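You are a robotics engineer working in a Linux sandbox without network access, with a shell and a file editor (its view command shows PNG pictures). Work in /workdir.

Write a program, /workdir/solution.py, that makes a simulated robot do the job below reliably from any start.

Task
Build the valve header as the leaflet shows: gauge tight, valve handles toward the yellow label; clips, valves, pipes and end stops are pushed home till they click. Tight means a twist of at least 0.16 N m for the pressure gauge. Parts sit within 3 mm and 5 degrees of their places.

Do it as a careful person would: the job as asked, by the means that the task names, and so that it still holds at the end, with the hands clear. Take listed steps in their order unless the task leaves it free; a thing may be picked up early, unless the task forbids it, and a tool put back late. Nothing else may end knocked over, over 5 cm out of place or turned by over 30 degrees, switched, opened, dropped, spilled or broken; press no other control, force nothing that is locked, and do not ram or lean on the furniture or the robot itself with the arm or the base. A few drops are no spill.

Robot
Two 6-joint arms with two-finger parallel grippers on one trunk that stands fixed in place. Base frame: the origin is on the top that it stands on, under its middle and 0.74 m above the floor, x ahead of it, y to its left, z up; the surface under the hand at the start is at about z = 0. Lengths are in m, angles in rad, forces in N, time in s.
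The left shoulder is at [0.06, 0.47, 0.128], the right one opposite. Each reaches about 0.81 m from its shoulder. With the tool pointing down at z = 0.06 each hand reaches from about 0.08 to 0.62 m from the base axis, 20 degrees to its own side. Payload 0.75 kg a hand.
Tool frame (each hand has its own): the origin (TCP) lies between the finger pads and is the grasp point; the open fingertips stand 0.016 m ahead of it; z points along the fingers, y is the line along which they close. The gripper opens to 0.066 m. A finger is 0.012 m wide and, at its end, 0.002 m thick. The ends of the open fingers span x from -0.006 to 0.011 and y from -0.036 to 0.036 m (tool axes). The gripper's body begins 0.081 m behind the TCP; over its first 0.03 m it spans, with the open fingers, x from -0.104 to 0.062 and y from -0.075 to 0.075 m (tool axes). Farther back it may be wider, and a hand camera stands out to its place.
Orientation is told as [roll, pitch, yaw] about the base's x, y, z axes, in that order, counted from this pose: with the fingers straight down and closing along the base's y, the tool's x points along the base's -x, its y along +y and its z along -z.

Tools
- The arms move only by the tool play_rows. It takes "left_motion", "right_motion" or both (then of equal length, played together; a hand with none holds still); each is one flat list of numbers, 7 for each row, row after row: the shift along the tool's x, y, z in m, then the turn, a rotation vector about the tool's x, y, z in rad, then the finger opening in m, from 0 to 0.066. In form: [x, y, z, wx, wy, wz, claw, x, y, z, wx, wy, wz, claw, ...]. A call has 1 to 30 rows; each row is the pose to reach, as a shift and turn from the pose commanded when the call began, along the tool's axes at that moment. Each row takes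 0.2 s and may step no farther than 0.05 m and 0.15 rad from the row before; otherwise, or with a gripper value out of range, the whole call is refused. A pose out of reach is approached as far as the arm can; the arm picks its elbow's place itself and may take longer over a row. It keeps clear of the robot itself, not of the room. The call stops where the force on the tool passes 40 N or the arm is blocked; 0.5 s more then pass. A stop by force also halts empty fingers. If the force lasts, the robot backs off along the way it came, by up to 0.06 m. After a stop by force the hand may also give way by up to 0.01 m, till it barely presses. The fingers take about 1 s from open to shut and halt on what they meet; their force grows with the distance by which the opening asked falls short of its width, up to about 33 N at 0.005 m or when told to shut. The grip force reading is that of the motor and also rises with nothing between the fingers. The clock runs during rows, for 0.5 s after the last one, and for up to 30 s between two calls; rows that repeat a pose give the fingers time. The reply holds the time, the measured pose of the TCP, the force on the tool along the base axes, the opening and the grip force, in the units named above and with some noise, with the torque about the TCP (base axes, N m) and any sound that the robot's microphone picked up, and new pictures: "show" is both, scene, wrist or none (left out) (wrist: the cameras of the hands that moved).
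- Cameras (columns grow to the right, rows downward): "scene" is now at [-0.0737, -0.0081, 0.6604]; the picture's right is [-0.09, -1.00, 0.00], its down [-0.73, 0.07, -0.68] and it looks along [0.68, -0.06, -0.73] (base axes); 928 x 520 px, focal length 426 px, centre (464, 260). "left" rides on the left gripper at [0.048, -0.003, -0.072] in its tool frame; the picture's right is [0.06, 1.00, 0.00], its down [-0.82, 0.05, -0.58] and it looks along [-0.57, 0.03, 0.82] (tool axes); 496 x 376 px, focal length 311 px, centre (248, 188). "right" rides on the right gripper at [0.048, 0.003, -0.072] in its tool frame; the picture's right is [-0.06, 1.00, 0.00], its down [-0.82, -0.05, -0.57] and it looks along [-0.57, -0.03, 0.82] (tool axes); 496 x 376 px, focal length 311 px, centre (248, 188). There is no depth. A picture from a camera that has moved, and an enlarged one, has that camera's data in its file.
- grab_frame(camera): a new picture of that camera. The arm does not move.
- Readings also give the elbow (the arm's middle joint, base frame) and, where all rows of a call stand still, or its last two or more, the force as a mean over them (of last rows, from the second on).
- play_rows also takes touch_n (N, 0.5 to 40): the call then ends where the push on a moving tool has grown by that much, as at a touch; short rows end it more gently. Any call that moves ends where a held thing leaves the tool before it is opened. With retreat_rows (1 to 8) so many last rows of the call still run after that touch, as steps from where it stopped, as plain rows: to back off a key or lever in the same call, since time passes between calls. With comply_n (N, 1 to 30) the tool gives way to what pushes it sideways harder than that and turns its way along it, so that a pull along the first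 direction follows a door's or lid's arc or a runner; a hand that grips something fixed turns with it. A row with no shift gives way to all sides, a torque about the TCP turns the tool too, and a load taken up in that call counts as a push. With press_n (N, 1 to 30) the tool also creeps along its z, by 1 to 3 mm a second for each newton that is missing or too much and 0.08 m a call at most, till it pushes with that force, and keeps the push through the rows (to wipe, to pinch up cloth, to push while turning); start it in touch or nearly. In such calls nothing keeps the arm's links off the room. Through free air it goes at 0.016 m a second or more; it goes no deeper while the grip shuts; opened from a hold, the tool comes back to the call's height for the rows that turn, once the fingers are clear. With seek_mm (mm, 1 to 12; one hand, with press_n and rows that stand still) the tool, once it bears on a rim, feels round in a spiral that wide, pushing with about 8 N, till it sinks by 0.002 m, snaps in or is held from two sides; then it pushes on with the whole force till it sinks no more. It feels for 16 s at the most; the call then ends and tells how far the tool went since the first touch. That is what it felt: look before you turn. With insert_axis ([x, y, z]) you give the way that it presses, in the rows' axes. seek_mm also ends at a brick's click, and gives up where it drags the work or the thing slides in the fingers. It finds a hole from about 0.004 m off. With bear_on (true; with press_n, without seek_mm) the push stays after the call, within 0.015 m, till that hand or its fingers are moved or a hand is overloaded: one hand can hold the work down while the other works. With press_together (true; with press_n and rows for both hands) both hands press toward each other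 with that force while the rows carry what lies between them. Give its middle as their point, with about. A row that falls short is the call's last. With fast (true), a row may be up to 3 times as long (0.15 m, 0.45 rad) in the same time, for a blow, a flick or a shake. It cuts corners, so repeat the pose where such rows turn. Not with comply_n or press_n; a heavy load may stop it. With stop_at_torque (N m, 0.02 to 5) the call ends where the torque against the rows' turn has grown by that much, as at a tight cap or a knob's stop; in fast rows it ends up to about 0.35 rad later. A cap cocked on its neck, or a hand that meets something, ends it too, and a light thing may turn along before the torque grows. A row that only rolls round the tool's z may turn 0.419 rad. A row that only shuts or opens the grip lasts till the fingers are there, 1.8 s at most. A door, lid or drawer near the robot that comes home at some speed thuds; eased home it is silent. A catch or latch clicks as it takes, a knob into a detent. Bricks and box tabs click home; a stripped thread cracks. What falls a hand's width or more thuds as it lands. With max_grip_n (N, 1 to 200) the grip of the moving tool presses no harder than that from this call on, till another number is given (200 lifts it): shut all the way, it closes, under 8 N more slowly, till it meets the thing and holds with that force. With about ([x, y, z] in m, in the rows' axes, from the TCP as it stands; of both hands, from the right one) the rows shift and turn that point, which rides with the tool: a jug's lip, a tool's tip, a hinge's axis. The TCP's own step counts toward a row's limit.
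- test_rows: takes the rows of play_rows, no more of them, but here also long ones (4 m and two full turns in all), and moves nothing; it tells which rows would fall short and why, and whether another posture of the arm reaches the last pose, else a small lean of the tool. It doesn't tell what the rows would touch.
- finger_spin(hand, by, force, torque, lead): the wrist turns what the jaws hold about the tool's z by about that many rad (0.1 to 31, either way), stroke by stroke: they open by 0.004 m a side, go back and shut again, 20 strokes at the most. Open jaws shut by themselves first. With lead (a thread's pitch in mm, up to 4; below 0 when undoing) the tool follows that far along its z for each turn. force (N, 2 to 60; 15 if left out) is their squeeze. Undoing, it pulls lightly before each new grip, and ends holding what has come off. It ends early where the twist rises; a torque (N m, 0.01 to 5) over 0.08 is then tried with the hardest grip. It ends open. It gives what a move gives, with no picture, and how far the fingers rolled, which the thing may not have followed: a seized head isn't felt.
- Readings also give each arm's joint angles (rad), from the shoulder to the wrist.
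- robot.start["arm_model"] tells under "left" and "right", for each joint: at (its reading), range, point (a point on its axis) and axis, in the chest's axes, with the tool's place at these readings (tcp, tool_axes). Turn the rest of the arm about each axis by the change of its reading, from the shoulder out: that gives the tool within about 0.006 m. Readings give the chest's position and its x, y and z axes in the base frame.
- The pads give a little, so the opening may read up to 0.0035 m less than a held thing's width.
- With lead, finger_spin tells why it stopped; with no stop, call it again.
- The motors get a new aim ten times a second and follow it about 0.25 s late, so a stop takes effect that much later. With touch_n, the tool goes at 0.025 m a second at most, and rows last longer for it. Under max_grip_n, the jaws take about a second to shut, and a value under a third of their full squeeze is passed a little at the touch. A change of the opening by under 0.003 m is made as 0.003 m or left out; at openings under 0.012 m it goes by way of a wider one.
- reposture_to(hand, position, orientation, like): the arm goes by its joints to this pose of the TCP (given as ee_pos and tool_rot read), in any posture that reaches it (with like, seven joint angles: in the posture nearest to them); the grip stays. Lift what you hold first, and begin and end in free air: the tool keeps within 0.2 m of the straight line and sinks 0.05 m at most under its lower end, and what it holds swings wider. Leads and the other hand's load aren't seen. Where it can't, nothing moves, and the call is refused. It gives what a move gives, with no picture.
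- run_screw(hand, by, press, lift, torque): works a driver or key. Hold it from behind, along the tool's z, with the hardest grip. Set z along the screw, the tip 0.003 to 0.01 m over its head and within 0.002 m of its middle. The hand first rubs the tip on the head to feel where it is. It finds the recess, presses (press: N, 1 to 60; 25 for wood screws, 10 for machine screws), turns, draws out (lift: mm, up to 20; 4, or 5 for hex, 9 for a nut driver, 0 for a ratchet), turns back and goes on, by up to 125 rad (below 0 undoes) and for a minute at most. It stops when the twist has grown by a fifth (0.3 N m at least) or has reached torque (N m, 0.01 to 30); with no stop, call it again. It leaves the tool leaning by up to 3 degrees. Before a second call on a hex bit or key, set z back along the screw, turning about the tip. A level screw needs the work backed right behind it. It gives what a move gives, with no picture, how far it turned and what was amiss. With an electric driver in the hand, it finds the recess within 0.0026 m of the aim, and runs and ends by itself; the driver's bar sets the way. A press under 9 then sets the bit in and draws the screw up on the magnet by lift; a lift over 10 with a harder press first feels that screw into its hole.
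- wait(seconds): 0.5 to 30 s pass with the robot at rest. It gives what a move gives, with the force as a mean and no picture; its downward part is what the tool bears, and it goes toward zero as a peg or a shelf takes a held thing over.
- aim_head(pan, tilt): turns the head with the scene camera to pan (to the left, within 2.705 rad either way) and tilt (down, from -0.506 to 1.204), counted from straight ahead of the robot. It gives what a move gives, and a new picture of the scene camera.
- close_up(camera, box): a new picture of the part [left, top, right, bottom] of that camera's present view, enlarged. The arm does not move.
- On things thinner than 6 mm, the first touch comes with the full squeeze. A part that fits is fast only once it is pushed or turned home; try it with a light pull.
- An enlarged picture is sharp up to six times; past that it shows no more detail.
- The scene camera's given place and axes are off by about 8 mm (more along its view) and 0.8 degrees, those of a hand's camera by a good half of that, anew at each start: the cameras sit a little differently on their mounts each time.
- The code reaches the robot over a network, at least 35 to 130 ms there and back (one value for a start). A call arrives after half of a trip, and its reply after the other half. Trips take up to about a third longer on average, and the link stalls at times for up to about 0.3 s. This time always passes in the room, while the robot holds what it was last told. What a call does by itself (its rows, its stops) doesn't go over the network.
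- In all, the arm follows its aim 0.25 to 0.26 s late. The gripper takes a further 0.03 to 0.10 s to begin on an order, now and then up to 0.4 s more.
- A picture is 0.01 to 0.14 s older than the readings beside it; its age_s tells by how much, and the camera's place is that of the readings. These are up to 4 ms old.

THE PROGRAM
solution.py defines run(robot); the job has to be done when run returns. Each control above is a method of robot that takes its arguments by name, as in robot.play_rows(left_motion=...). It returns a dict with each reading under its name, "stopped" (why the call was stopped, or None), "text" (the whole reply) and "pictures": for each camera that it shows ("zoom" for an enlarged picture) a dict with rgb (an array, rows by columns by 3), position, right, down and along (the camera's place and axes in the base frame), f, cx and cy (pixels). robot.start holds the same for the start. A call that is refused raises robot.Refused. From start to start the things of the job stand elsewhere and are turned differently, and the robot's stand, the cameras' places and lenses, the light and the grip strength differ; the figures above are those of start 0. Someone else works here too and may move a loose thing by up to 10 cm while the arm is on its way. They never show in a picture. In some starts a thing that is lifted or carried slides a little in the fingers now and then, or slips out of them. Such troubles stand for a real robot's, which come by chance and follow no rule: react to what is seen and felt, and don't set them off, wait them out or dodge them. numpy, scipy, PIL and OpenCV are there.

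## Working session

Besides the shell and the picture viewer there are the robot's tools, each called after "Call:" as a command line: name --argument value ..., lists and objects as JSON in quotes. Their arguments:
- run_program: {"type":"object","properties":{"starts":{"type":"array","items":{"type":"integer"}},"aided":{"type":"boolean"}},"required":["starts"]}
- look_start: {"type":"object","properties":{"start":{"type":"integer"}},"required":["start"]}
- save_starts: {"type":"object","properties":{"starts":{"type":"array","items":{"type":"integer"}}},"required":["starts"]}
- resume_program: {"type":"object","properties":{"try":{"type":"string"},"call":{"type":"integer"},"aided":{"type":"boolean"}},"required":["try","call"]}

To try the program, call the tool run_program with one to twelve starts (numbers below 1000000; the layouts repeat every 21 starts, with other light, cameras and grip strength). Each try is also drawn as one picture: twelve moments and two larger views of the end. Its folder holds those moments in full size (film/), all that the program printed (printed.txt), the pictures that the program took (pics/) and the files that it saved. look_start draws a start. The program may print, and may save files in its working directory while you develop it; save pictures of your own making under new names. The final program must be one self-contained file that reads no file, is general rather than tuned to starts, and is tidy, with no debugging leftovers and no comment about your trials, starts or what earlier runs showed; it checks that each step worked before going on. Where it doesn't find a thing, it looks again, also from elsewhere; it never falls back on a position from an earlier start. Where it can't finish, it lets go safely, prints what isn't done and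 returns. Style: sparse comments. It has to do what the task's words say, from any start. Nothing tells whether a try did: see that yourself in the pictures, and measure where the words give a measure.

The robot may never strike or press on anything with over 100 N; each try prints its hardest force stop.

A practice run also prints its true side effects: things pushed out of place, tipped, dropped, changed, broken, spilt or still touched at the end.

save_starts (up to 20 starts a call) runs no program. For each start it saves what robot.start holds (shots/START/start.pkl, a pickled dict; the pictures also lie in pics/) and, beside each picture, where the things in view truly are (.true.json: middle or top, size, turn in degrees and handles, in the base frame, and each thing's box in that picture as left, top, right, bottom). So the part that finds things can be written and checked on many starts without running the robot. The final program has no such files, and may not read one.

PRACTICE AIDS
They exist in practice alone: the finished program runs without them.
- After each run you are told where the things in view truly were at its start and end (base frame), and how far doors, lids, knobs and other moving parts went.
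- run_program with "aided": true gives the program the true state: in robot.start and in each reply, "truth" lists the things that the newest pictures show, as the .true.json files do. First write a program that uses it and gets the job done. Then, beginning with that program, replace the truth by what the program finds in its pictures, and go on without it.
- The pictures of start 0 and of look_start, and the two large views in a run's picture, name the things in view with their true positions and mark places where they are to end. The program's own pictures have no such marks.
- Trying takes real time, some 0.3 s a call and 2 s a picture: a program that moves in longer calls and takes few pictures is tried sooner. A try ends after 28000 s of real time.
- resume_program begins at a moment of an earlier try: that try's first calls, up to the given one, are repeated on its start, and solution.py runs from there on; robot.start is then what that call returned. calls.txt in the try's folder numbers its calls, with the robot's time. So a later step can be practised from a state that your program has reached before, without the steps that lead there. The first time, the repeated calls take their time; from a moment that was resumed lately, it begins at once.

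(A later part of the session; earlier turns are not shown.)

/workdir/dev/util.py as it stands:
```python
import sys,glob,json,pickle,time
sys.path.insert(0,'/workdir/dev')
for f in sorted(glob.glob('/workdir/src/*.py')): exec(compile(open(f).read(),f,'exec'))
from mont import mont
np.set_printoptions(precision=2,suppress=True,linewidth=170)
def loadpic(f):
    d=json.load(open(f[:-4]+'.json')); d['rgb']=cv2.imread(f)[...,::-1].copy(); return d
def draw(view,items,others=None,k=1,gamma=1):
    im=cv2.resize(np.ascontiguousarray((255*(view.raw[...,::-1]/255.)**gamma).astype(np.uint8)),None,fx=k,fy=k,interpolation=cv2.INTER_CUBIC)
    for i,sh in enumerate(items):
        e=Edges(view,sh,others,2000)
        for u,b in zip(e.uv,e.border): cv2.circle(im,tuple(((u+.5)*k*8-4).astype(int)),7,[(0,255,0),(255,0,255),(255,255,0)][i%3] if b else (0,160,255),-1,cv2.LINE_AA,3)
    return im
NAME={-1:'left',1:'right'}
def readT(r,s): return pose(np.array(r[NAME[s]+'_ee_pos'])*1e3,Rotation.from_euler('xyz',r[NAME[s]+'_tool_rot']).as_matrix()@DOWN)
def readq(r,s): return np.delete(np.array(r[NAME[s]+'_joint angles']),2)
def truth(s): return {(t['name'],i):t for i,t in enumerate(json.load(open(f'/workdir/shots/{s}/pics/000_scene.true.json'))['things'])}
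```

View /tmp/a.png

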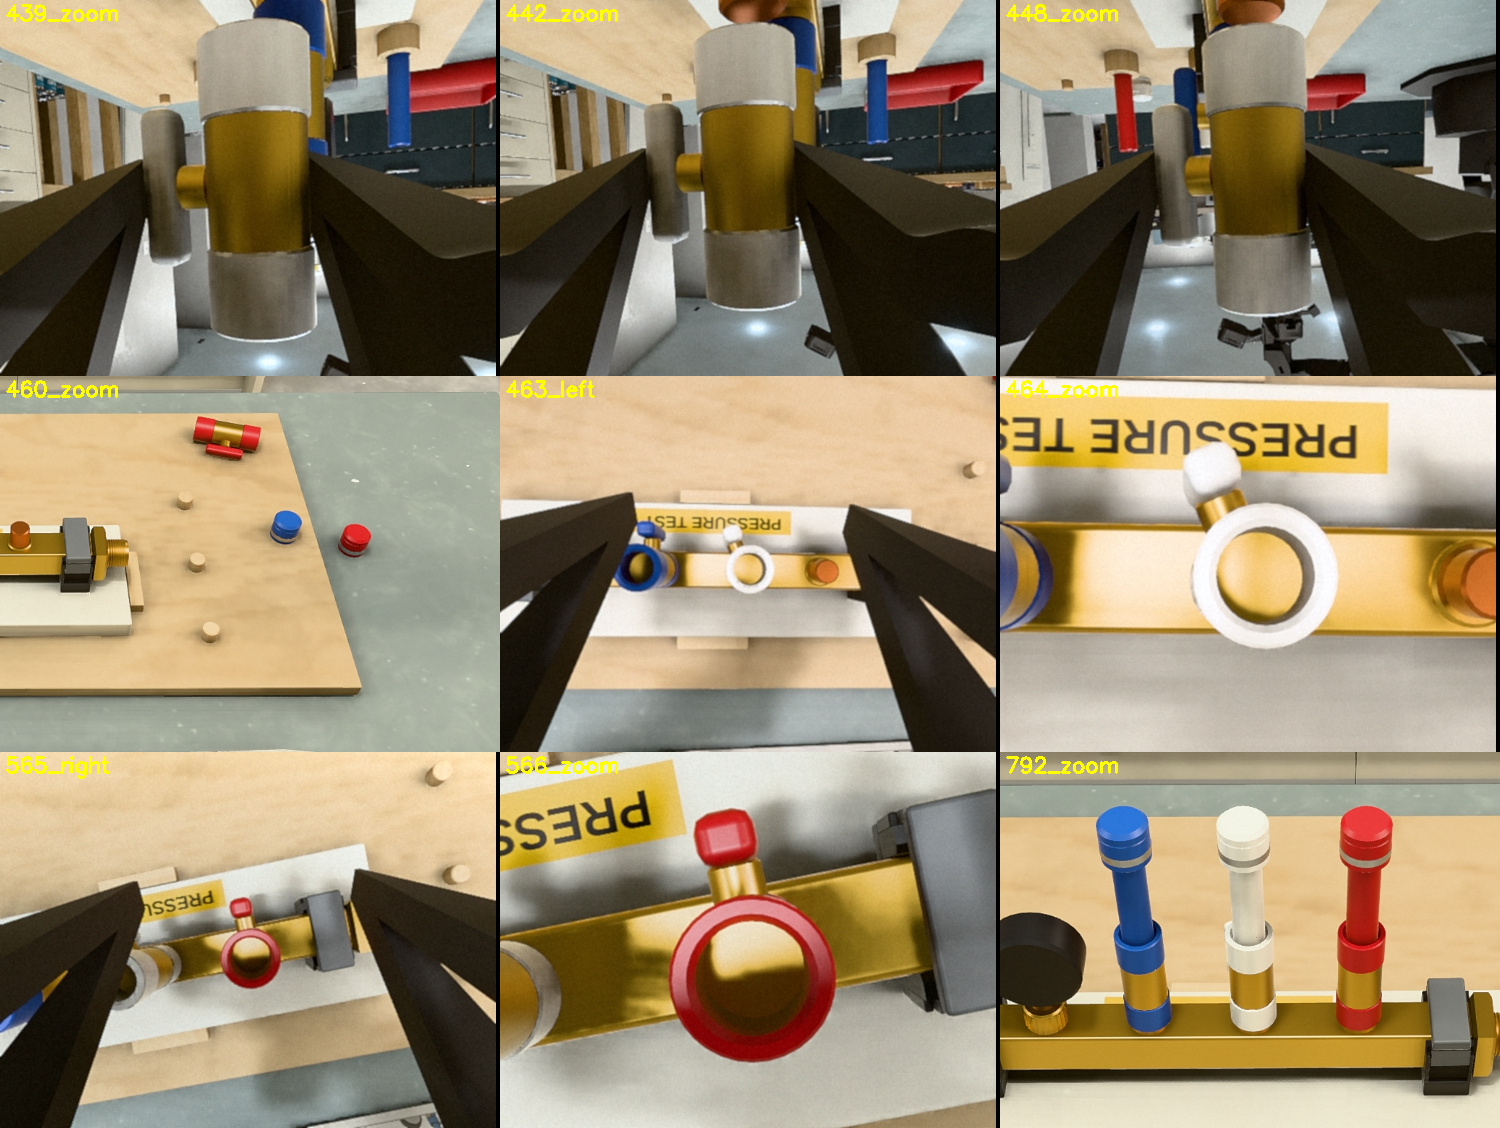

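```bash
cd /workdir; cat dev/rep.py; cat dev/full.py; cat dev/names.py; cat runs/077_start525/pics/464_zoom.json; ls runs/*/episodes.pkl | tail -40; grep -h "NOTE facing" runs/*/log.txt | tail -70; nproc
```

```text
exec(open('/workdir/dev/util.py').read())
import types, os
def episodes(run):
    out=[]; F=open(f'/workdir/runs/{run}/episodes.pkl','rb')
    while True:
        try: e=pickle.load(F); e['run']=run; out.append(e)
        except Exception: return out
def pic(run,d): return dict(d,rgb=cv2.imread(f'/workdir/runs/{run}/'+d['file'])[...,::-1].copy())
class Out(Exception): pass
class Player:
    Refused=KeyError
    def __init__(s,e): s.e=e; s.i=0; s.start=pickle.load(open('/workdir/shots/0/start.pkl','rb'))
    def nxt(s,key):
        if s.i>=len(s.e['pics']): raise Out
        s.i+=1; return {'pictures':{key:pic(s.e['run'],s.e['pics'][s.i-1])}}
    def grab_frame(s,camera): return s.nxt(camera)
    def close_up(s,**k): return s.nxt('zoom')
    def aim_head(s,**k): return s.nxt('scene')
def cam(d):
    if d is None: return None
    v=object.__new__(View); vars(v).update(d); return v
def restore(e):
    L,a,k=pickle.loads(e['head']); job=Job(Player(e)); b=job.bench
    b.board,b.mount=L['board'],L['mount']; b.clutter=[Shape(arrays=c) for c in L['clutter']]
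    if b.board is not None: b.table=TABLE+[b.board[0,3]-425,0]
    for p,d in zip(b.parts,L['parts']): vars(p).update(d)
    for h,d in zip(job.hands,L['hands']): vars(h).update(d); h.held=h.held and b[h.held]; h.wide=cam(h.wide)
    vars(job.eyes).update(L['eyes']); job.eyes.wide=cam(job.eyes.wide)
    def dec(x):
        if x[0]=='View': v=View(pic(e['run'],x[1][0]),x[1][1]); v.T=x[2]; return v
        if x[0]=='Part': return b[x[1]]
        if x[0]=='Hand': return job.hands[x[1]=='right']
        if x[0]=='Shape': return Shape(arrays=x[1])
        if x[0]=='Pic': return pic(e['run'],x[1])
        if x[0]=='List': return [dec(y) for y in x[1]]
        return x[1]
    return job,[dec(x) for x in a],{n:dec(x) for n,x in k.items()}
def replay(e):
    job,a,k=restore(e); return job,a,getattr(job.eyes,e['name'])(*a,**k)
def ep(run,n,name=None): return [e for e in episodes(run) if e['n']==n and name in (None,e['name'])][0]
def things(e):
    t=e['truth'] or []; return t['things'] if isinstance(t,dict) else t
def D(A,B): v,w=gap(A,B); return f'{v.round(1)}{(w/DEG).round(1)}'
class Mosaic(Player):
    """serves scene close-ups from all the scene pictures of an episode"""
    def __init__(s,e,wide=None):
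        Player.__init__(s,e); s.P=sorted((pic(e['run'],d) for d in e['pics']),key=lambda p:p['f']); s.w=wide or dict(f=s.P[0]['f'],centre=np.array([s.P[0]['cx'],s.P[0]['cy']])-.5)
    def aim_head(s,**k): return {'pictures':{'scene':s.P[0]}}
    def close_up(s,camera,box):
        k=928/(box[2]-box[0]); f=s.w['f']*k; c=(s.w['centre']+.5-box[:2])*k; out=np.zeros((520,928,3),np.uint8)
        for p in s.P:
            a=f/p['f']
            if a<.7: continue
            M=np.c_[np.eye(2)*a,c-.5-a*(np.array([p['cx'],p['cy']])-.5)]
            cv2.warpAffine(p['rgb'],M,(928,520),out,cv2.INTER_CUBIC,cv2.BORDER_TRANSPARENT)
        return {'pictures':{'zoom':dict(s.P[0],rgb=out,f=f,cx=c[0],cy=c[1])}}
def tr_of(th,part,T=None):
    c=[t for t in th if part.kind in t['name'] and (part.colour or '') in t['name'] and 'mount' not in t['name'] and 'board' not in t['name']]
    T=part.T if T is None else T
    return min(c,key=lambda t:norm(np.array(t['centre'])*1e3-part.centre(T))) if c and T is not None else None
def alltruth(st):
    out={}
    for k in (st%21,st%21+21):
        if k<40:
            for c in ('scene','left','right'):
                for t in json.load(open(f'/workdir/shots/{k}/pics/000_{c}.true.json'))['things']:
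                    out[t['name'],round(t['centre'][0],2) if 'clip' in t['name'] else 0,round(t['centre'][1],1) if 'clip' in t['name'] else 0]=t
    return list(out.values())
def finish(job):
    for name in ORDER:
        part=job.bench[name]
        if not part.home:
            job.persist(job.install,name,20)
            if 'valve' in name: job.persist(job.square,name,6)
            save(job,name)
    for name in ORDER[-3:]: job.persist(job.upright,name,4)
def main(robot):
    job=Job(robot); job.prepare(); save(job,'prep'); finish(job)
import ast,builtins,dis,types,re
src=open('/workdir/solution.py').read(); code=compile(src,'s','exec')
top={i.argval for i in dis.get_instructions(code) if i.opname in('STORE_NAME','STORE_GLOBAL')}|set(dir(builtins))
def walk(c):
    for i in dis.get_instructions(c):
        if i.opname=='LOAD_GLOBAL' and i.argval not in top: print('undefined',i.argval,c.co_name)
    for k in c.co_consts:
        if isinstance(k,types.CodeType): walk(k)
walk(code)
t=ast.parse(src); stored={n.attr for n in ast.walk(t) if isinstance(n,ast.Attribute) and isinstance(n.ctx,ast.Store)}|{n.name for n in ast.walk(t) if isinstance(n,ast.FunctionDef)}
for n in ast.walk(t):
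    if isinstance(n,ast.Attribute) and isinstance(n.value,ast.Name) and n.value.id in('self','hand','part','eyes','bench','view','job','planner','fit') and n.attr not in stored: print('attr?',n.value.id,n.attr,n.lineno)
{"position": [0.4208, 0.0353, 0.2902], "right": [-0.0026, -0.9979, 0.0654], "down": [-0.9995, 0.0005, -0.0322], "along": [0.0321, -0.0654, -0.9973], "f": 935.6, "cx": 255.5, "cy": 186.5, "age_s": 0.13}runs/068_start301/episodes.pkl
runs/068_start302/episodes.pkl
runs/068_start303/episodes.pkl
runs/068_start304/episodes.pkl
runs/068_start306/episodes.pkl
runs/070_start314/episodes.pkl
runs/071_start314/episodes.pkl
runs/071_start315/episodes.pkl
runs/071_start316/episodes.pkl
runs/071_start317/episodes.pkl
runs/071_start318/episodes.pkl
runs/071_start319/episodes.pkl
runs/071_start320/episodes.pkl
runs/071_start321/episodes.pkl
runs/072_start227/episodes.pkl
runs/072_start306/episodes.pkl
runs/072_start314/episodes.pkl
runs/072_start315/episodes.pkl
runs/072_start317/episodes.pkl
runs/072_start318/episodes.pkl
runs/072_start320/episodes.pkl
runs/072_start321/episodes.pkl
runs/073_start400/episodes.pkl
runs/073_start402/episodes.pkl
runs/073_start405/episodes.pkl
runs/073_start407/episodes.pkl
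runs/073_start409/episodes.pkl
runs/073_start411/episodes.pkl
runs/073_start416/episodes.pkl
runs/073_start419/episodes.pkl
runs/074_start1061/episodes.pkl
runs/074_start402/episodes.pkl
runs/074_start405/episodes.pkl
runs/074_start407/episodes.pkl
runs/074_start409/episodes.pkl
runs/074_start411/episodes.pkl
runs/074_start420/episodes.pkl
runs/074_start424/episodes.pkl
runs/075_start402/episodes.pkl
runs/075_start420/episodes.pkl
[469] NOTE facing white valve 0.0 0.26 0.12 true[431.  27. 105.] 89.0 1
[544] NOTE facing red valve -0.5 0.38 0.13 true[432. -26. 105.] 91.0 1
[420] NOTE facing blue valve -1.1 0.45 0.13 true[431.  84. 105.] 90.0 1
[481] NOTE facing white valve -0.3 0.30 0.17 true[431.  28. 105.] 90.0 0
[535] NOTE facing red valve -1.0 0.46 0.22 true[430. -27. 105.] 90.0 1
[325] NOTE facing blue valve 1.6 0.47 0.12 true[432.  31. 105.] 91.0 0
[399] NOTE facing white valve -1.7 0.35 0.23 true[433. -22. 105.] 89.0 3
[448] NOTE facing red valve -0.4 0.49 0.18 true[432. -78. 105.] 89.0 0
[345] NOTE facing blue valve 0.8 0.43 0.11 true[431.  83. 105.] 90.0 0
[399] NOTE facing white valve 1.6 0.27 0.14 true[431.  28. 105.] 92.0 0
[475] NOTE facing red valve 6.6 0.41 0.16 true[431. -27. 105.] 96.0 0
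[488] NOTE facing red valve -0.1 0.42 0.18 true[430. -28. 105.] 89.0 1
[333] NOTE facing blue valve 2.0 0.45 0.18 true[432. -18. 105.] 91.0 0
[390] NOTE facing white valve -2.7 0.26 0.30 true[431. -73. 105.] 88.0 0
[443] NOTE facing red valve -2.4 0.46 0.15 true[ 431. -128.  105.] 89.0 0
[355] NOTE facing blue valve 0.4 0.50 0.19 true[432.  84. 105.] 90.0 1
[406] NOTE facing white valve -1.2 0.24 0.13 true[432.  29. 105.] 90.0 0
[483] NOTE facing red valve -0.1 0.41 0.16 true[431. -27. 105.] 89.0 1
[341] NOTE facing blue valve -0.8 0.44 0.15 true[432.  81. 105.] 88.0 0
[415] NOTE facing white valve -0.8 0.34 0.27 true[432.  28. 105.] 89.0 2
[492] NOTE facing red valve 0.2 0.43 0.15 true[432. -28. 105.] 91.0 0
[412] NOTE facing blue valve 0.2 0.42 0.12 true[431.  83. 105.] 89.0 0
[491] NOTE facing white valve 0.4 0.19 0.16 true[431.  28. 105.] 91.0 0
[576] NOTE facing red valve -3.4 0.36 0.16 true[432. -25. 106.] 88.0 3
[589] NOTE facing red valve 0.5 0.41 0.16 true[431. -26. 106.] 91.0 2
[364] NOTE facing blue valve 0.3 0.48 0.15 true[431.  83. 105.] 88.0 1
[456] NOTE facing white valve 0.4 0.27 0.14 true[431.  28. 105.] 91.0 0
[526] NOTE facing red valve -0.8 0.47 0.18 true[431. -27. 105.] 91.0 0
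[332] NOTE facing blue valve -0.2 0.46 0.17 true[431. -17. 105.] 91.0 2
[391] NOTE facing white valve -0.6 0.22 0.15 true[431. -74. 105.] 89.0 0
[450] NOTE facing red valve -3.8 0.43 0.16 true[ 432. -127.  105.] 88.0 2
[463] NOTE facing red valve 0.3 0.39 0.14 true[ 431. -127.  105.] 91.0 1
[304] NOTE facing blue valve 0.4 0.48 0.17 true[431.  84. 105.] 89.0 0
[357] NOTE facing white valve -0.0 0.26 0.17 true[430.  29. 105.] 90.0 0
[429] NOTE facing red valve -1.6 0.51 0.15 true[430. -27. 105.] 89.0 0
[366] NOTE facing blue valve -1.0 0.47 0.18 true[431.  83. 105.] 91.0 3
[442] NOTE facing white valve 0.4 0.18 0.11 true[432.  29. 105.] 90.0 4
[497] NOTE facing red valve 0.2 0.53 0.27 true[431. -28. 105.] 91.0 1
[379] NOTE facing blue valve 0.6 0.48 0.17 true[433.  83. 105.] 91.0 1
[439] NOTE facing white valve 0.3 0.30 0.17 true[433.  29. 105.] 91.0 2
[496] NOTE facing red valve -0.7 0.45 0.16 true[432. -27. 105.] 90.0 1
[377] NOTE facing blue valve -0.7 0.46 0.19 true[431. -17. 105.] 91.0 1
[434] NOTE facing white valve -0.2 0.27 0.17 true[431. -72. 105.] 89.0 0
[487] NOTE facing red valve -2.9 0.52 0.17 true[ 431. -127.  105.] 88.0 1
[433] NOTE facing blue valve -0.8 0.43 0.15 
[546] NOTE facing white valve 1.3 0.33 0.18 
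[598] NOTE facing red valve -0.9 0.45 0.28 
[941] NOTE facing blue valve -1.3 0.30 0.15 
[997] NOTE facing white valve 0.6 0.29 0.16 
[1053] NOTE facing red valve -3.2 0.45 0.14 
[1065] NOTE facing red valve -0.2 0.45 0.30 
[424] NOTE facing blue valve 0.2 0.45 0.12 
[477] NOTE facing white valve -0.3 0.22 0.17 
[553] NOTE facing red valve -1.9 0.44 0.21 
[389] NOTE facing blue valve 2.1 0.45 0.14 
[482] NOTE facing white valve 0.0 0.35 0.18 
[542] NOTE facing red valve 1.1 0.51 0.15 
[409] NOTE facing blue valve 2.6 0.39 0.16 
[496] NOTE facing white valve 3.4 0.17 0.14 
[512] NOTE facing white valve -0.9 0.30 0.11 
[568] NOTE facing red valve 0.9 0.45 0.16 
[340] NOTE facing blue valve -0.9 0.48 0.17 
[445] NOTE facing white valve 0.4 0.36 0.25 
[502] NOTE facing red valve 2.2 0.43 0.14 
[354] NOTE facing blue valve -0.3 0.45 0.15 
[409] NOTE facing white valve 0.7 0.36 0.19 
[462] NOTE facing red valve -2.4 0.37 0.16 
[347] NOTE facing blue valve 2.6 0.48 0.19 
[404] NOTE facing white valve -1.0 0.25 0.20 
[482] NOTE facing red valve -0.4 0.45 0.16 
2
```

```bash
cd /workdir; cat src/f_hand.py; cat src/g_plan.py
```

```text
# ---------------------------------------------------------------- one arm

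SAG = np.array([0, 45, 23, 90, 60, 0]) * 1e-3
PLAY = np.array([5, 7, 7, 2.5, 2.6, 8]) * 1e-3
RUB = np.array([0, .26, .25, 0, 0, 0])
STIFFNESS = np.array([150, 195, 215, 50, 70, 15]) * 1e3
HEAVY = 3.
WRIST_DRAG, WRIST_LAG, TIGHT, LEAD_IN = .16, .04, .42, .245
MIDDLE = np.array([425., 0, 14])


class Trouble(Exception):
    """A step went wrong and has to be looked at anew."""


def park_pose(side):
    return pose([350, -540 * side, 270], DOWN)


class Hand:
    """One arm. Joint angles are as read, poses are true ones, by what the hand camera has shown."""

    def __init__(self, robot, side):
        self.robot, self.side = robot, side
        self.name = 'left' if side == LEFT else 'right'
        self.take(robot.start)
        self.aim, self.opening = self.read, OPEN
        self.lens = self.told_lens = inv(self.read) @ camera_pose(robot.start['pictures'][self.name])
        self.gain = 1.
        self.trim = np.zeros((2, 6))
        self.held, self.grip, self.span, self.firm, self.load = None, None, 0., False, 0.
        self.heard, self.astray, self.strength = '', False, 558.
        # joint offsets, the bench's shift and turn, and what is left at the tool
        self.error = np.zeros(16)
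        self.doubt = np.diag(np.r_[[2 * DEG] * 6, 8, 8, 5, .5 * DEG, [1] * 3, [.35 * DEG] * 3] ** 2)
        self.seen_at = self.q

    def take(self, reply):
        get = lambda key: np.array(reply[f'{self.name}_{key}'], float)
        self.read = pose(get('ee_pos') * 1e3, Rotation.from_euler('xyz', get('tool_rot')).as_matrix() @ DOWN)
        self.q = inverse(self.side, self.read)[0]
        self.width, self.force, self.torque = float(get('width')) * 1e3, get('force'), get('torque')
        self.reply = reply

    def frames(self, error):
        return shifted(turn(error[9] * Z, MIDDLE), error[6:9]), pose(error[10:13], rot(error[13:]))

    def pose(self, q=None, error=None):
        error = self.error if error is None else error
        world, tool = self.frames(error)
        return world @ forward(self.side, (self.q if q is None else q) + error[:6]) @ tool

    def solve(self, T):
        """Joint angles for tool poses, and the room that is left to the limits (below 0 is out of reach)."""
        world, tool = self.frames(self.error)
        q, short = inverse(self.side, inv(world) @ T @ inv(tool))
        q = q - self.error[:6]
        q[..., 3::2] = (q[..., 3::2] + PI) % (2 * PI) - PI
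        return q, np.minimum(q - LOW, HIGH - q).min(-1) - short / 100

    def points(self, q, opening):
        return apply(self.frames(self.error)[0], arm_points(self.side, q + self.error[:6], opening))

    def shape(self, T=None):
        T = self.pose() if T is None else T
        _, wrist, elbow = links(self.side, self.q + self.error[:6])
        arm = [rod(32, -20, norm(b - a), BLACK, a, unit(b - a)) for a, b in ((wrist, elbow), (elbow, shoulder(self.side)))]
        return (finger_shape(self.width) + GRIPPER).at(T) + Shape(arm)

    def strain(self, q):
        """The mean lever with which the arm and a heavy load weigh on the shoulder."""
        T, wrist, _ = links(self.side, q + self.error[:6])
        return (stretch(self.side, T[..., :3, 3]) + 2 * stretch(self.side, wrist)) / 3

    def slope(self, q):
        T = self.pose(q)
        return np.array([np.r_[gap(T, self.pose(q, self.error + e))] for e in 1e-5 * np.eye(16)]).T * 1e5

    def leeway(self):
        """How far the tool may be from where it is thought to be, after the way since the last look."""
        fade = np.exp(-norm(self.q - self.seen_at) / 1.5)
        self.seen_at = self.q
        self.error[10:] *= fade
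        keep = np.r_[np.ones(10), np.full(6, fade)]
        self.doubt = self.doubt * np.outer(keep, keep) + np.diag((1 - keep ** 2) * np.r_[np.zeros(10), [1] * 3, [.35 * DEG] * 3] ** 2)
        H = self.slope(self.q)
        return np.linalg.cholesky(H @ self.doubt @ H.T + np.diag([.5] * 3 + [.2 * DEG] * 3) ** 2)

    def correct(self, T, cov):
        before = self.error
        for _ in range(2):
            H = self.slope(self.q)
            K = self.doubt @ H.T @ np.linalg.inv(H @ self.doubt @ H.T + cov)
            self.error = before + K @ (np.r_[gap(self.pose(), T)] + H @ (self.error - before))
        self.doubt = self.doubt - K @ H @ self.doubt

    def command(self, q, way, force):
        """What to ask of the soft joints so that they come to q, going this way and exerting this force."""
        T = forward(self.side, q[:, None] + 1e-4 * np.eye(7, 6, -1))
        tip, body = T[..., :3, 3], T[..., 2, 3] - 100 * T[..., 2, 2]
        lever = (body[:, :1] - body[:, 1:]) * 10
        torque = np.einsum('nji,ni->nj', (tip[:, 1:] - tip[:, :1]) * 1e4, np.broadcast_to(force + self.load * Z, (len(q), 3)))
        trim = self.trim.mean(0) + way * (self.trim[1] - self.trim[0]) / 2
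        twist = torque / STIFFNESS - SAG * lever
        return q + twist + way * (PLAY + RUB * np.abs(twist)) + trim

    def send(self, aims, opening=None, **options):
        """Plays commanded poses; tells why the robot stopped, if it did."""
        self.opening = self.opening if opening is None else float(np.clip(opening, 0, OPEN))
        rows, last = [], self.aim
        for T in aims:
            v, w = gap(last, T)
            n = int(max(norm(v) / 48, norm(w) / .145)) + 1
            rows += [blend(last, T, i / n) for i in range(1, n)] + [T]
            last = T
        for i in range(0, len(rows), 30):
            steps = [inv(self.aim) @ T for T in rows[i:i + 30]]
            motion = [float(v) for D in steps for v in (*D[:3, 3] / 1e3, *rotvec(D), self.opening / 1e3)]
            reply = self.robot.play_rows(**{self.name + '_motion': motion}, **options)
            self.take(reply)
            self.heard += str(reply.get('heard', ''))
            self.aim = rows[i:i + 30][-1]
            why = reply['stopped'] or next((key for key in reply if 'out of reach' in key), None)
            if why:
                if 'left the tool' in why:
                    self.lose()
                self.aim, self.astray = self.pushing(0), True
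                return why

    def follow(self, path, opening=None, learn=True, **options):
        """Goes along joint angles and leaves the joints at rest in the middle of their friction."""
        path = np.array(path)
        steps = np.diff(np.vstack([self.q, path]), axis=0)
        way = np.zeros_like(steps)
        for i, step in enumerate(steps):
            way[i] = np.where(np.abs(step) > 2e-4, np.sign(step), way[i - 1])
        moved = np.abs(path - self.q).max(0) > 4e-4
        way *= moved
        self.trim *= np.exp(-np.abs(steps).sum(0).max() / 2)
        rows = np.vstack([path, path[-1], path[-1]]), np.vstack([way, way[-1], 0 * way[-1]])
        why = self.send(forward(self.side, self.command(*rows, np.zeros(3))), opening, **options)
        if why:
            raise Trouble(why)
        if learn:
            miss = np.clip(path[-1] - self.q, -.012, .012) * moved
            self.trim += miss * np.where(way[-1] == np.array([[-1], [1]]), .6, .3)

    def straight(self, T, step):
        """Joint angles along the straight line to a pose, or None."""
        start = self.pose()
        v, w = gap(start, T)
        n = int(max(norm(v) / step, norm(w) * 250 / step)) + 1
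        q, room = self.solve(np.array([blend(start, T, i / n) for i in range(n + 1)]))
        if room.min() > min(room[0], 0) - .05 and np.abs(np.diff(q, axis=0)).max() < 1:
            return q[1:]

    def can_slide(self, T):
        return self.straight(T, 10) is not None

    def slide(self, T, step, **options):
        path = self.straight(T, step)
        if path is None:
            raise Trouble('out of reach')
        self.follow(path, **options)

    def reach(self, T, step, within=1.5):
        """Slides to a pose, and once more if the joints came to rest beside it; tells how far off they are."""
        for _ in range(2):
            self.slide(T, step)
            off = norm((T - self.pose())[:3, 3])
            if off < within:
                break
        return off

    def pushing(self, force):
        """The command with which the arm, where it stands, pushes straight down with a force."""
        lever = jacobian(self.side, self.q)[2]
        way = -np.sign(lever * force) * (np.abs(lever) > 30)
        return forward(self.side, self.command(self.q[None], way, -force * Z)[0])

    def bear(self, force):
        return self.send([self.pushing(force)] * 2)

    def tap(self, T, top, soft):
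        """Goes up to a height, over a pose and slowly down; the last soft mm so as to push nothing aside."""
        here = self.pose()
        up = [shifted(here, (top - here[2, 3]) * s * Z) for s in (.5, 1)]
        down = [shifted(T, z * Z) for z in np.linspace(top - T[2, 3], soft, int((top - T[2, 3] - soft) / 1.5) + 2)]
        path = self.solve(np.array(up + down[:1] + down))[0]
        lever = jacobian(self.side, path[-1])[2]
        give = lever / STIFFNESS / (lever @ (lever / STIFFNESS))
        self.follow(np.vstack([path, path[-1] - np.outer(np.arange(1.5, soft + 1, 1.5), give)]), learn=False)

    def wriggle(self, T, about):
        """Turns the tool to and fro about an upright line while it sways a little along y."""
        poses = [turn(3 * DEG * np.sin(3 * a) * Z, about) @ shifted(T, np.sin(a) * Y) for a in np.linspace(0, 2 * PI, 13)[1:]]
        self.follow(self.solve(np.array(poses))[0], learn=False)

    def rolled(self):
        return self.side * self.q[5]

    def roll(self, to, rise=0.):
        by = to - self.rolled()
        self.send([shifted(self.aim, rise * s * Z) @ turn(by * s * Z) for s in (.5, 1)])

    def twist(self, to, limit, stride):
        """Rolls the tool to an angle; tells whether it met a twist over the limit on its way."""
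        way, left, step = np.sign(to - self.rolled()), abs(to - self.rolled()), min(.1, stride)
        while left > .01:
            step = min(step, left)
            rows = [self.aim @ turn(way * step * s * Z) for s in np.linspace(0, 1, int(step / .11) + 2)[1:]]
            self.send(rows, **{'stop_at_torque': .45} if step > .1 else {})
            felt = -way * self.torque @ self.read[:3, 2] - WRIST_DRAG
            if felt > limit:
                return True
            left, step = left - step, .03 if felt > .1 else stride
        return False

    def regrip(self, roll, height):
        self.bear(0)
        self.jaws(OPEN)
        self.roll(roll, height - self.pose()[2, 3])
        self.jaws(0)
        if self.width < self.span - 8:
            raise Trouble('it is no longer between the fingers')

    def wind(self, zero):
        """Screws what the jaws hold in by half turns from a roll angle; tells how far, and whether it is tight."""
        height = self.pose()[2, 3]
        # a thread that has taken already resists this; any other takes that much after turning about
        self.twist(zero - LEAD_IN, .2, .07)
        for n in range(10):
            if n:
                self.regrip(zero, height)
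            self.bear(2 if n else 4)
            tight = self.twist(zero + PI, TIGHT, .6)
            if tight:
                break
        self.bear(0)
        return n * PI + self.rolled() - zero - WRIST_LAG, tight

    def unwind(self, zero, turned):
        height = self.pose()[2, 3]
        self.roll(zero)
        for _ in range(int((turned + WRIST_LAG) / PI)):
            self.regrip(zero + PI, height)
            self.bear(0)
            self.roll(zero)

    def raised(self, q, by):
        """Joint angles with the tool higher by so much, and nearer to the shoulder if need be."""
        T = self.pose(q)
        for inward in (0, .3, .7, 1.2):
            up, room = self.solve(shifted(T, by * (Z + inward * unit((shoulder(self.side) - T[:3, 3]) * [1, 1, 0]))))
            if room > 0 and np.abs(up - q).max() < 1.2 and up[2] > (BENT if self.load > HEAVY else min(q[2] - .05, .8)):
                return up
        return q - np.array([0, by / 500, 0, 0, 0, 0])

    def rise(self, by):
        self.follow(np.linspace(self.q, self.raised(self.q, by), int(by / 5) + 2)[1:])

    def lift(self, height):
        """Goes up by so much; tells whether it got there."""
        T = shifted(self.pose(), height * Z)
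        for _ in range(2):
            try:
                self.slide(T, 8) if self.can_slide(T) else self.rise(T[2, 3] - self.pose()[2, 3])
            except Trouble:
                return False
            if self.pose()[2, 3] > T[2, 3] - 5:
                return True

    def jaws(self, opening, **options):
        why = self.send([self.aim] * 2, opening, **options)
        if why:
            raise Trouble(why)

    def parked(self):
        return norm((self.pose() - park_pose(self.side))[:3, 3]) < 60

    def square_grip(self):
        """Takes the axis of a round part to lie midway between the pads, as they force it to."""
        pad, across = apply(self.grip, PAD), unit(self.grip[:3, 1] * [1, 1, 0])
        self.grip = shifted(turn(swing(self.grip[:3, 1], across), pad) @ self.grip, -(pad @ across) * across)

    def lose(self):
        if self.held is not None:
            self.held.T = self.held.last = None
        self.held, self.load = None, 0.

    def rest_at(self, q):
        """Goes to joint angles that lie in free air, which also makes sure of the commanded pose."""
        self.trim[:] = 0
        q = self.command(q[None], 0, 0)[0]
        self.aim, self.astray = forward(self.side, q), False
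        turns = Rotation.from_matrix(self.aim[:3, :3] @ DOWN).as_euler('xyz')
        self.take(self.robot.reposture_to(hand=self.name, position=list(self.aim[:3, 3] / 1e3), orientation=list(turns),
                                          like=list(np.insert(q, 2, 0))))

    def view(self, around=None, radius=0):
        """A picture by the hand camera, enlarged on a ball if one is given."""
        if around is None:
            picture = self.robot.grab_frame(camera=self.name)['pictures'][self.name]
        else:
            picture = enlarge(self.robot, self.name, self.pose() @ self.lens, self.wide, around, radius, 3)
        view = View(picture, self.gain)
        self.q = inverse(self.side, view.told @ inv(self.told_lens))[0]
        view.T = self.pose() @ self.lens
        return view


def enlarge(robot, camera, T, wide, around, radius, most):
    L = apply(inv(T), around)
    centre = wide.centre + wide.f * L[:2] / L[2]
    half = wide.size / 2 * np.clip(2 * radius * wide.f / L[2] / wide.size[1], 1 / most, 1)
    centre = np.clip(centre, half, wide.size - half)
    return robot.close_up(camera=camera, box=[int(round(v)) for v in np.r_[centre - half, centre + half]])['pictures']['zoom']


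# ---------------------------------------------------------------- grips and plans

PAD, TIP = np.array([3., 0, 7]), np.array([3., 0, 15])
BACK, SPARE, SNUG = 55., 12., 7.
SPINE = np.outer(np.linspace(-156, 138, 50), Y)
< truncated lines 327-416 >
...ll.hulls()[..., 2].max(1) > BOARD_TOP + 3)
    spots = np.array([(x, y, 0.) for x in np.arange(300, 601, 20) for y in np.arange(-480, 481, 20)])
    spots[:, 2] = bench.ground(spots)
    margin = min(part.radius, 40) + 22
    level = np.all([bench.ground(spots + margin * heading(a)) == spots[:, 2] for a in np.arange(8) * PI / 4], 0)
    space = tall.gaps(spots + 12 * Z)
    merit = np.where(level & (space > margin - 5) & (spots[:, 2] <= BOARD_TOP), np.minimum(space, 75), -np.inf)
    merit -= ramp(np.hypot(spots[:, 0] - 60, np.abs(spots[:, 1]) - 470), 480, 720) * 25
    if part.T is not None:
        merit -= np.linalg.norm(spots - part.centre(), axis=1) / 40
    zone = np.digitize(spots[:, 1], [-330, -170, -50, 50, 170, 330]) + 7 * ((spots[:, 0] < MIDDLE[0]) & (np.abs(spots[:, 1]) < 330))
    order = np.argsort(-merit, kind='stable')[:np.isfinite(merit).sum()]
    return [spots[order[zone[order] == z]] for z in np.unique(zone[order])]


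def drag_way(bench, part, side):
    """Shifts along which the header can be slid toward a shoulder, round what is in the way, and the toll up to each."""
    shifts = np.mgrid[-200:201:8, -200:201:8, :1].reshape(3, -1).T.astype(float)
    shifts = shifts[np.argsort(np.linalg.norm(shifts, axis=1))]
    near = bench.shape(part)
    near = near.only(near.hulls()[..., 2].max(1) > part.foot(part.T) + 3)
    gaps = clearance(near, apply(part.T, SPINE) + shifts[:, None], 15.)
    ground = bench.ground(part.centre() + shifts)
    free = (gaps > min(3, gaps[0] - .5)) & (ground == ground[0])
    steps = cdist(shifts[free], shifts[free])
    cost, before = dijkstra((steps < 12) * steps * (1 + 4 * ramp(gaps[free], 10, 3)), indices=0, return_predecessors=True)
    way = [(np.maximum(stretch(side, part.centre() + shifts[free]), 580) + cost / 12).argmin()]
    while way[0]:
        way.insert(0, before[way[0]])
    return shifts[free][way], cost[way] / 80


Plan = namedtuple('Plan', 'cost part hand grip width firm way', defaults=(None,) * 6)


class Planner:
    """Finds the grips, and the places to put a part down between them, that bring it to a goal."""

    def __init__(self, bench, hands, part, goals, extra=()):
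        self.bench, self.hands, self.part = bench, hands, part
        self.obstacles = bench.shape(part)
        self.grips = part.grips = getattr(part, 'grips', None) or Grips(part)
        self.goals, self.extra = goals, list(extra)
        self.finish = np.min([self.table(T, True) for T in goals], 0) + np.where(self.grips.firm, 0, np.inf)
        self.places = None
        self.own = np.array([self.grips.cost + 2 * self.alike(hand, self.grips.T, part.used).max(1) for hand in hands])

    @staticmethod
    def alike(hand, tools, earlier):
        """How often the hand has been at about each of these poses before."""
        near = lambda T: np.linalg.norm((tools - T)[..., :3, :] / [1, 1, 1, 40], axis=(-1, -2))
        return sum((np.exp(-(near(T) / .5) ** 2) for side, T in earlier if side == hand.side), np.zeros(tools.shape[:-2]))

    def rate(self, hand, tools, widths, exact, level=0., purpose=PLACE, margin=0.):
        """Cost of holding the part, and of coming and going, with each of these tool poses."""
        cost = np.full(len(tools), np.inf)
        i = np.flatnonzero(tools[:, 2, 2] < .3)
        poses = np.array([tools[i], tools[i] @ pose(-BACK * Z), pose(lift_of(self.part) * Z) @ tools[i]])
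        q, room = hand.solve(poses)
        room = np.where(np.abs(q - q[0]).max((0, 2)) < 1, room.min(0), -1)
        if self.part.weight > HEAVY and purpose != SLIDE:
            room = np.minimum(room - .15 * (purpose == PLACE), (hand.strength - hand.strain(q[2])) / 100)
            room = np.minimum(room, q[::2, :, 2].min(0) - BENT + .2 * (purpose == LIFT))
        keep = np.flatnonzero(room > 0)
        opening = np.minimum(widths[i[keep]] + SNUG, OPEN)
        gaps = (hand_points(poses[0, keep], opening)[..., 2] - (RADII + WARY)[:len(HAND)]).min(1, initial=99) - level
        keep, opening, gaps = keep[gaps > -1], opening[gaps > -1], gaps[gaps > -1]
        if exact and len(keep):
            path = np.array([q[0, keep] + s * (q[n, keep] - q[0, keep]) for n, s in ((1, 0), (1, .2), (1, .5), (1, 1), (2, 1))])
            gaps = clearance(self.obstacles, hand.points(path, opening), RADII + WARY, 6).min(0)
        i, room, lean = i[keep], room[keep], np.arccos(-tools[i[keep], 2, 2])
        tight = 2 * ramp(gaps, 3, 0) + 6 * ramp(gaps, 0, -2)
        cost[i] = np.where(gaps > -2, tight + 4 * ramp(room, .4, 0) ** 2 + margin * ramp(room, .14, .04) + .7 * lean ** 2, np.inf)
        cost[i] += 4 * ramp(q[0, keep, 2], .85, .35) ** 2
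        if purpose != PLACE:
            cost += 4 * ramp(tools[:, 2, :3] @ hand.lens[:3, 2], -.65, -.1)
        else:
            cost[i] += 3 * ramp(q[0, keep, 2], 1.15, .7)
        return cost

    def costs(self, hand, T, exact, purpose):
        g = self.grips
        level = 0 if exact else apply(T, self.part.skin)[:, 2].min()
        tools, widths = (T @ g.T).reshape(-1, 4, 4), np.repeat(g.width, g.T.shape[1])
        margin = 8 if purpose == PLACE else 4
        batches = [self.rate(hand, tools[i:i + 1600], widths[i:i + 1600], exact, level, purpose, margin)
                   for i in range(0, len(tools), 1600)]
        return np.concatenate(batches).reshape(g.T.shape[:2])

    def table(self, T, exact):
        return np.array([self.costs(hand, T, exact, PLACE).min(1) for hand in self.hands])

    def free_places(self):
        part, out = self.part, list(self.extra)
        tall = self.obstacles.only(self.obstacles.hulls()[..., 2].max(1) > BOARD_TOP + 3)
        rests = part.lying(15 if part.kind in ('valve', 'header') else 30, True)
        if part.kind == 'header' and part.T[2, 2] > .7:
            rests = [rest for rest in rests if rest[2, 2] > .9]
        for spots, rest in itertools.product(free_spots(self.bench, part), rests):
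            if part.kind == 'header':
                P = spots[:, None] + apply(rest, SPINE)
                spots = spots[self.bench.within(P, 20).all(1) & (clearance(tall, P, 15., 8) > .5)]
            for T in (shifted(rest, spot) for spot in spots):
                if not self.bench.straddles(part, T) and tall.distance(apply(T, part.skin[::3])).min() > 8:
                    out.append(T)
                    break
        return out

    def survey_places(self):
        if self.places is None:
            self.places = self.free_places()
            self.exact = np.zeros(len(self.places), bool)
            self.tables = np.array([self.table(T, False) for T in self.places]).reshape(-1, *self.finish.shape)
            self.toll = REGRIP + np.array([self.risk(T) for T in self.places])

    def risk(self, T):
        """What speaks against leaving the part like this: it may roll, topple or catch."""
        part, upright = self.part, abs(T[2, 2]) > .9
        if part.kind == 'clip':
            return 12 if abs(T[2, 0]) > .9 else 0 if upright else 2
        return 3 * (part.round and not upright) + 1.5 * (upright and part.radius > 30) + 6 * (part.foot(T) > RAISED)

    def onward(self):
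        """The cost from each place on, and from each grip on."""
        held = self.finish + self.own
        lying = np.full(len(self.places), np.inf)
        for _ in range(3 * bool(self.places)):
            lying = (self.tables + held).min((1, 2)) + self.toll
            held = np.minimum(self.finish, (self.tables + lying[:, None, None]).min(0)) + self.own
        return lying, held

    def confirmed(self, place, lying, held):
        """Checks the places of the best plan from this place on for obstacles; true if all had been checked."""
        for _ in range(4):
            if not self.exact[place]:
                self.tables[place], self.exact[place] = self.table(self.places[place], True), True
                return False
            h, c = np.unravel_index((self.tables[place] + held).argmin(), held.shape)
            via = self.tables[:, h, c] + lying
            if self.finish[h, c] <= via.min():
                break
            place = via.argmin()
        return True

    def first_grips(self, hand, T, load):
        return self.costs(hand, T, True, load) + 2.5 * self.alike(hand, T @ self.grips.T, self.part.failed)

    def lift(self, T):
        """The best plan for lifting the part from a pose."""
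        g, first = self.grips, np.array([self.first_grips(hand, T, LIFT) for hand in self.hands])
        held = self.finish + self.own
        if np.isfinite(first.min()) and (first.min(2) + held).min() > REGRIP + 1:
            self.survey_places()
            while self.places:
                lying, held = self.onward()
                h, c = np.unravel_index((first.min(2) + held).argmin(), held.shape)
                via = self.tables[:, h, c] + lying
                if self.finish[h, c] <= via.min() or self.confirmed(via.argmin(), lying, held):
                    break
        total = first + held[..., None]
        h, c, t = np.unravel_index(total.argmin(), total.shape)
        return Plan(total.min(), self.part, self.hands[h], g.T[c, t], g.width[c], g.firm[c])

    def drag(self, hand):
        """The best plan that begins with this hand sliding the part toward its shoulder."""
        g, part, plans = self.grips, self.part, []
        (way, toll), first = drag_way(self.bench, part, hand.side), self.first_grips(hand, part.T, SLIDE)
        far = stretch(hand.side, part.centre() + way)
        for c, t in np.argwhere(np.isfinite(first)):
            q, room = hand.solve(np.array([shifted(part.T @ g.T[c, t], v) for v in way]))
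            gaps = clearance(self.obstacles, hand.points(q, g.width[c]), RADII + WARY, 1)
            n = np.logical_and.accumulate((room > min(room[0], .08) - .02) & (gaps > gaps[0] - 1)).sum()
            if far[n - 1] < far[0] - 12:
                cost = 1 + (first[c, t] + g.cost[c] * (not g.firm[c])) / 2 + toll[n - 1]
                plans.append(Plan(cost, part, hand, g.T[c, t], g.width[c], False, way[1:n]))
        if not plans:
            return Plan(np.inf)
        best = min(plans, key=lambda plan: plan.cost + far[len(plan.way)] / 12)
        return best._replace(cost=best.cost + min(self.lift(shifted(part.T, best.way[-1])).cost, far[len(best.way)] / 20))

    def pick(self):
        slides = self.part.weight > HEAVY and self.part.foot(self.part.T) < RAISED
        return min([self.lift(self.part.T)] + [self.drag(hand) for hand in self.hands if slides], key=lambda plan: plan.cost)

    def put(self, hand, firm):
        """Where to take the held part (back, if nowhere else), as which twin, and whether that is a goal."""
        def best(T, exact):
            poses = T @ self.part.twins
            level = 0 if exact else apply(T, self.part.skin)[:, 2].min()
            cost = self.rate(hand, poses @ hand.grip, np.full(len(poses), hand.width), exact, level)
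            cost += .1 * np.abs(hand.solve(poses @ hand.grip)[0] - hand.q).max(1)
            return cost.min(), T, self.part.twins[cost.argmin()]

        cost, *goal = min((best(T, True) for T in self.goals), key=lambda b: b[0])
        cost += 0 if firm else np.inf
        if cost > REGRIP + 2:
            self.survey_places()
            found = [best(T, False) for T in self.places]
            checked = set()
            while self.places:
                lying, held = self.onward()
                via = np.array([f[0] for f in found]) + np.minimum(lying, 80)
                i = int(via.argmin())
                if not via[i] < cost:
                    break
                if i not in checked:
                    found[i] = best(self.places[i], True)
                    checked.add(i)
                elif self.confirmed(i, lying, held):
                    return *found[i][1:], False
        return (*goal, True) if np.isfinite(cost) else (*best(self.part.T, False)[1:], False)


def route(hand, goal, obstacles, opening):
    """Joint angles along a free way to the goal, arched as high as it needs to be."""
    def gaps(path):
        P, n = hand.points(path, opening), len(HAND)
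        least = np.minimum(clearance(obstacles, P[:, :n], (RADII + WARY)[:n]), clearance(obstacles, P[:, n:], RADII[n:]))
        if hand.held is None:
            return least
        T = hand.pose(path) @ inv(hand.grip)
        P = hand.held.skin[::3] @ np.swapaxes(T[:, :3, :3], 1, 2) + T[:, None, :3, 3]
        return np.minimum(least, clearance(obstacles, P, 1.))

    def levelled(path):
        """Keeps a heavy part from tilting on the way."""
        T = hand.pose(path)
        ups = T[:, :3, :3] @ hand.grip[2, :3]
        want = ups[0] + np.outer(np.linspace(0, 1, len(path)), ups[-1] - ups[0])
        q, room = hand.solve(np.array([nudged(A, 0, swing(a, b)) for A, a, b in zip(T, ups, want)]))
        return q if room.min() > -.03 and np.abs(np.diff(q, axis=0)).max() < .5 else path

    def spaced(corners, step):
        fine = np.concatenate([np.linspace(a, b, 30, endpoint=False) for a, b in zip(corners, corners[1:])] + [corners[-1:]])
        fine = levelled(fine) if heavy else fine
        P = hand.points(fine, opening)[:, [0, len(HAND) - 4, len(HAND) - 1]]
        way = np.r_[0, np.cumsum(np.linalg.norm(np.diff(P, axis=0), axis=-1).max(1) + 1e-6)]
        at = np.linspace(0, way[-1], int(way[-1] / step) + 2)
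        return np.array([np.interp(at, way, joint) for joint in fine.T]).T, at

    def ways():
        yield [start, goal]
        heights = [hand.pose(q)[2, 3] for q in (start, goal)]
        for top in np.arange(min(heights) + 25, 380, 25):
            a, b = (hand.raised(q, max(top - z, 15)) for q, z in zip((start, goal), heights))
            yield [start, a, b, goal]
            yield [start, a, (a + b) / 2 - [0, .25, 0, 0, 0, 0], b, goal]
        for n in range(200):
            if best[1] > -3 - n / 25:
                return
            a, b = (hand.raised(q, RNG.uniform(20, 200)) for q in (start, goal))
            via = [a + s * (b - a) + RNG.normal(size=6) * [.2, .2, .2, .3, .3, .5] - [0, .2, 0, 0, 0, 0]
                   for s in ((.5,), (.15, .85))[n % 2]]
            yield [start, a, *np.clip(via, LOW + [0, 0, .77, 0, 0, 0], HIGH), b, goal]

    start, heavy = hand.q, hand.load > HEAVY
    ends = np.minimum(gaps(np.array([start, goal])).min(), 6) - 3
    best = -np.inf, -np.inf, None
    for corners in ways():
        path, at = spaced(corners, 12)
        margin = (gaps(path) - np.minimum(ends + np.minimum(at, at[-1] - at) / 5, 16)).min()
        best = max(best, (min(margin, 0) - at[-1] / 100, margin, corners), key=lambda b: b[0])
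        if margin > 0:
            break
    path, _ = spaced(best[2], 8)
    if best[1] < -8 and gaps(path).min() < 0:
        raise Trouble('no free way')
    at, i = [], 0
    while i < len(path) - 1:
        i += int(np.clip(1 + min(i, len(path) - 1 - i) / 2.5, 1, 2 if heavy else 5 if hand.held is None else 4))
        at.append(min(i, len(path) - 1))
    return path[at]
```

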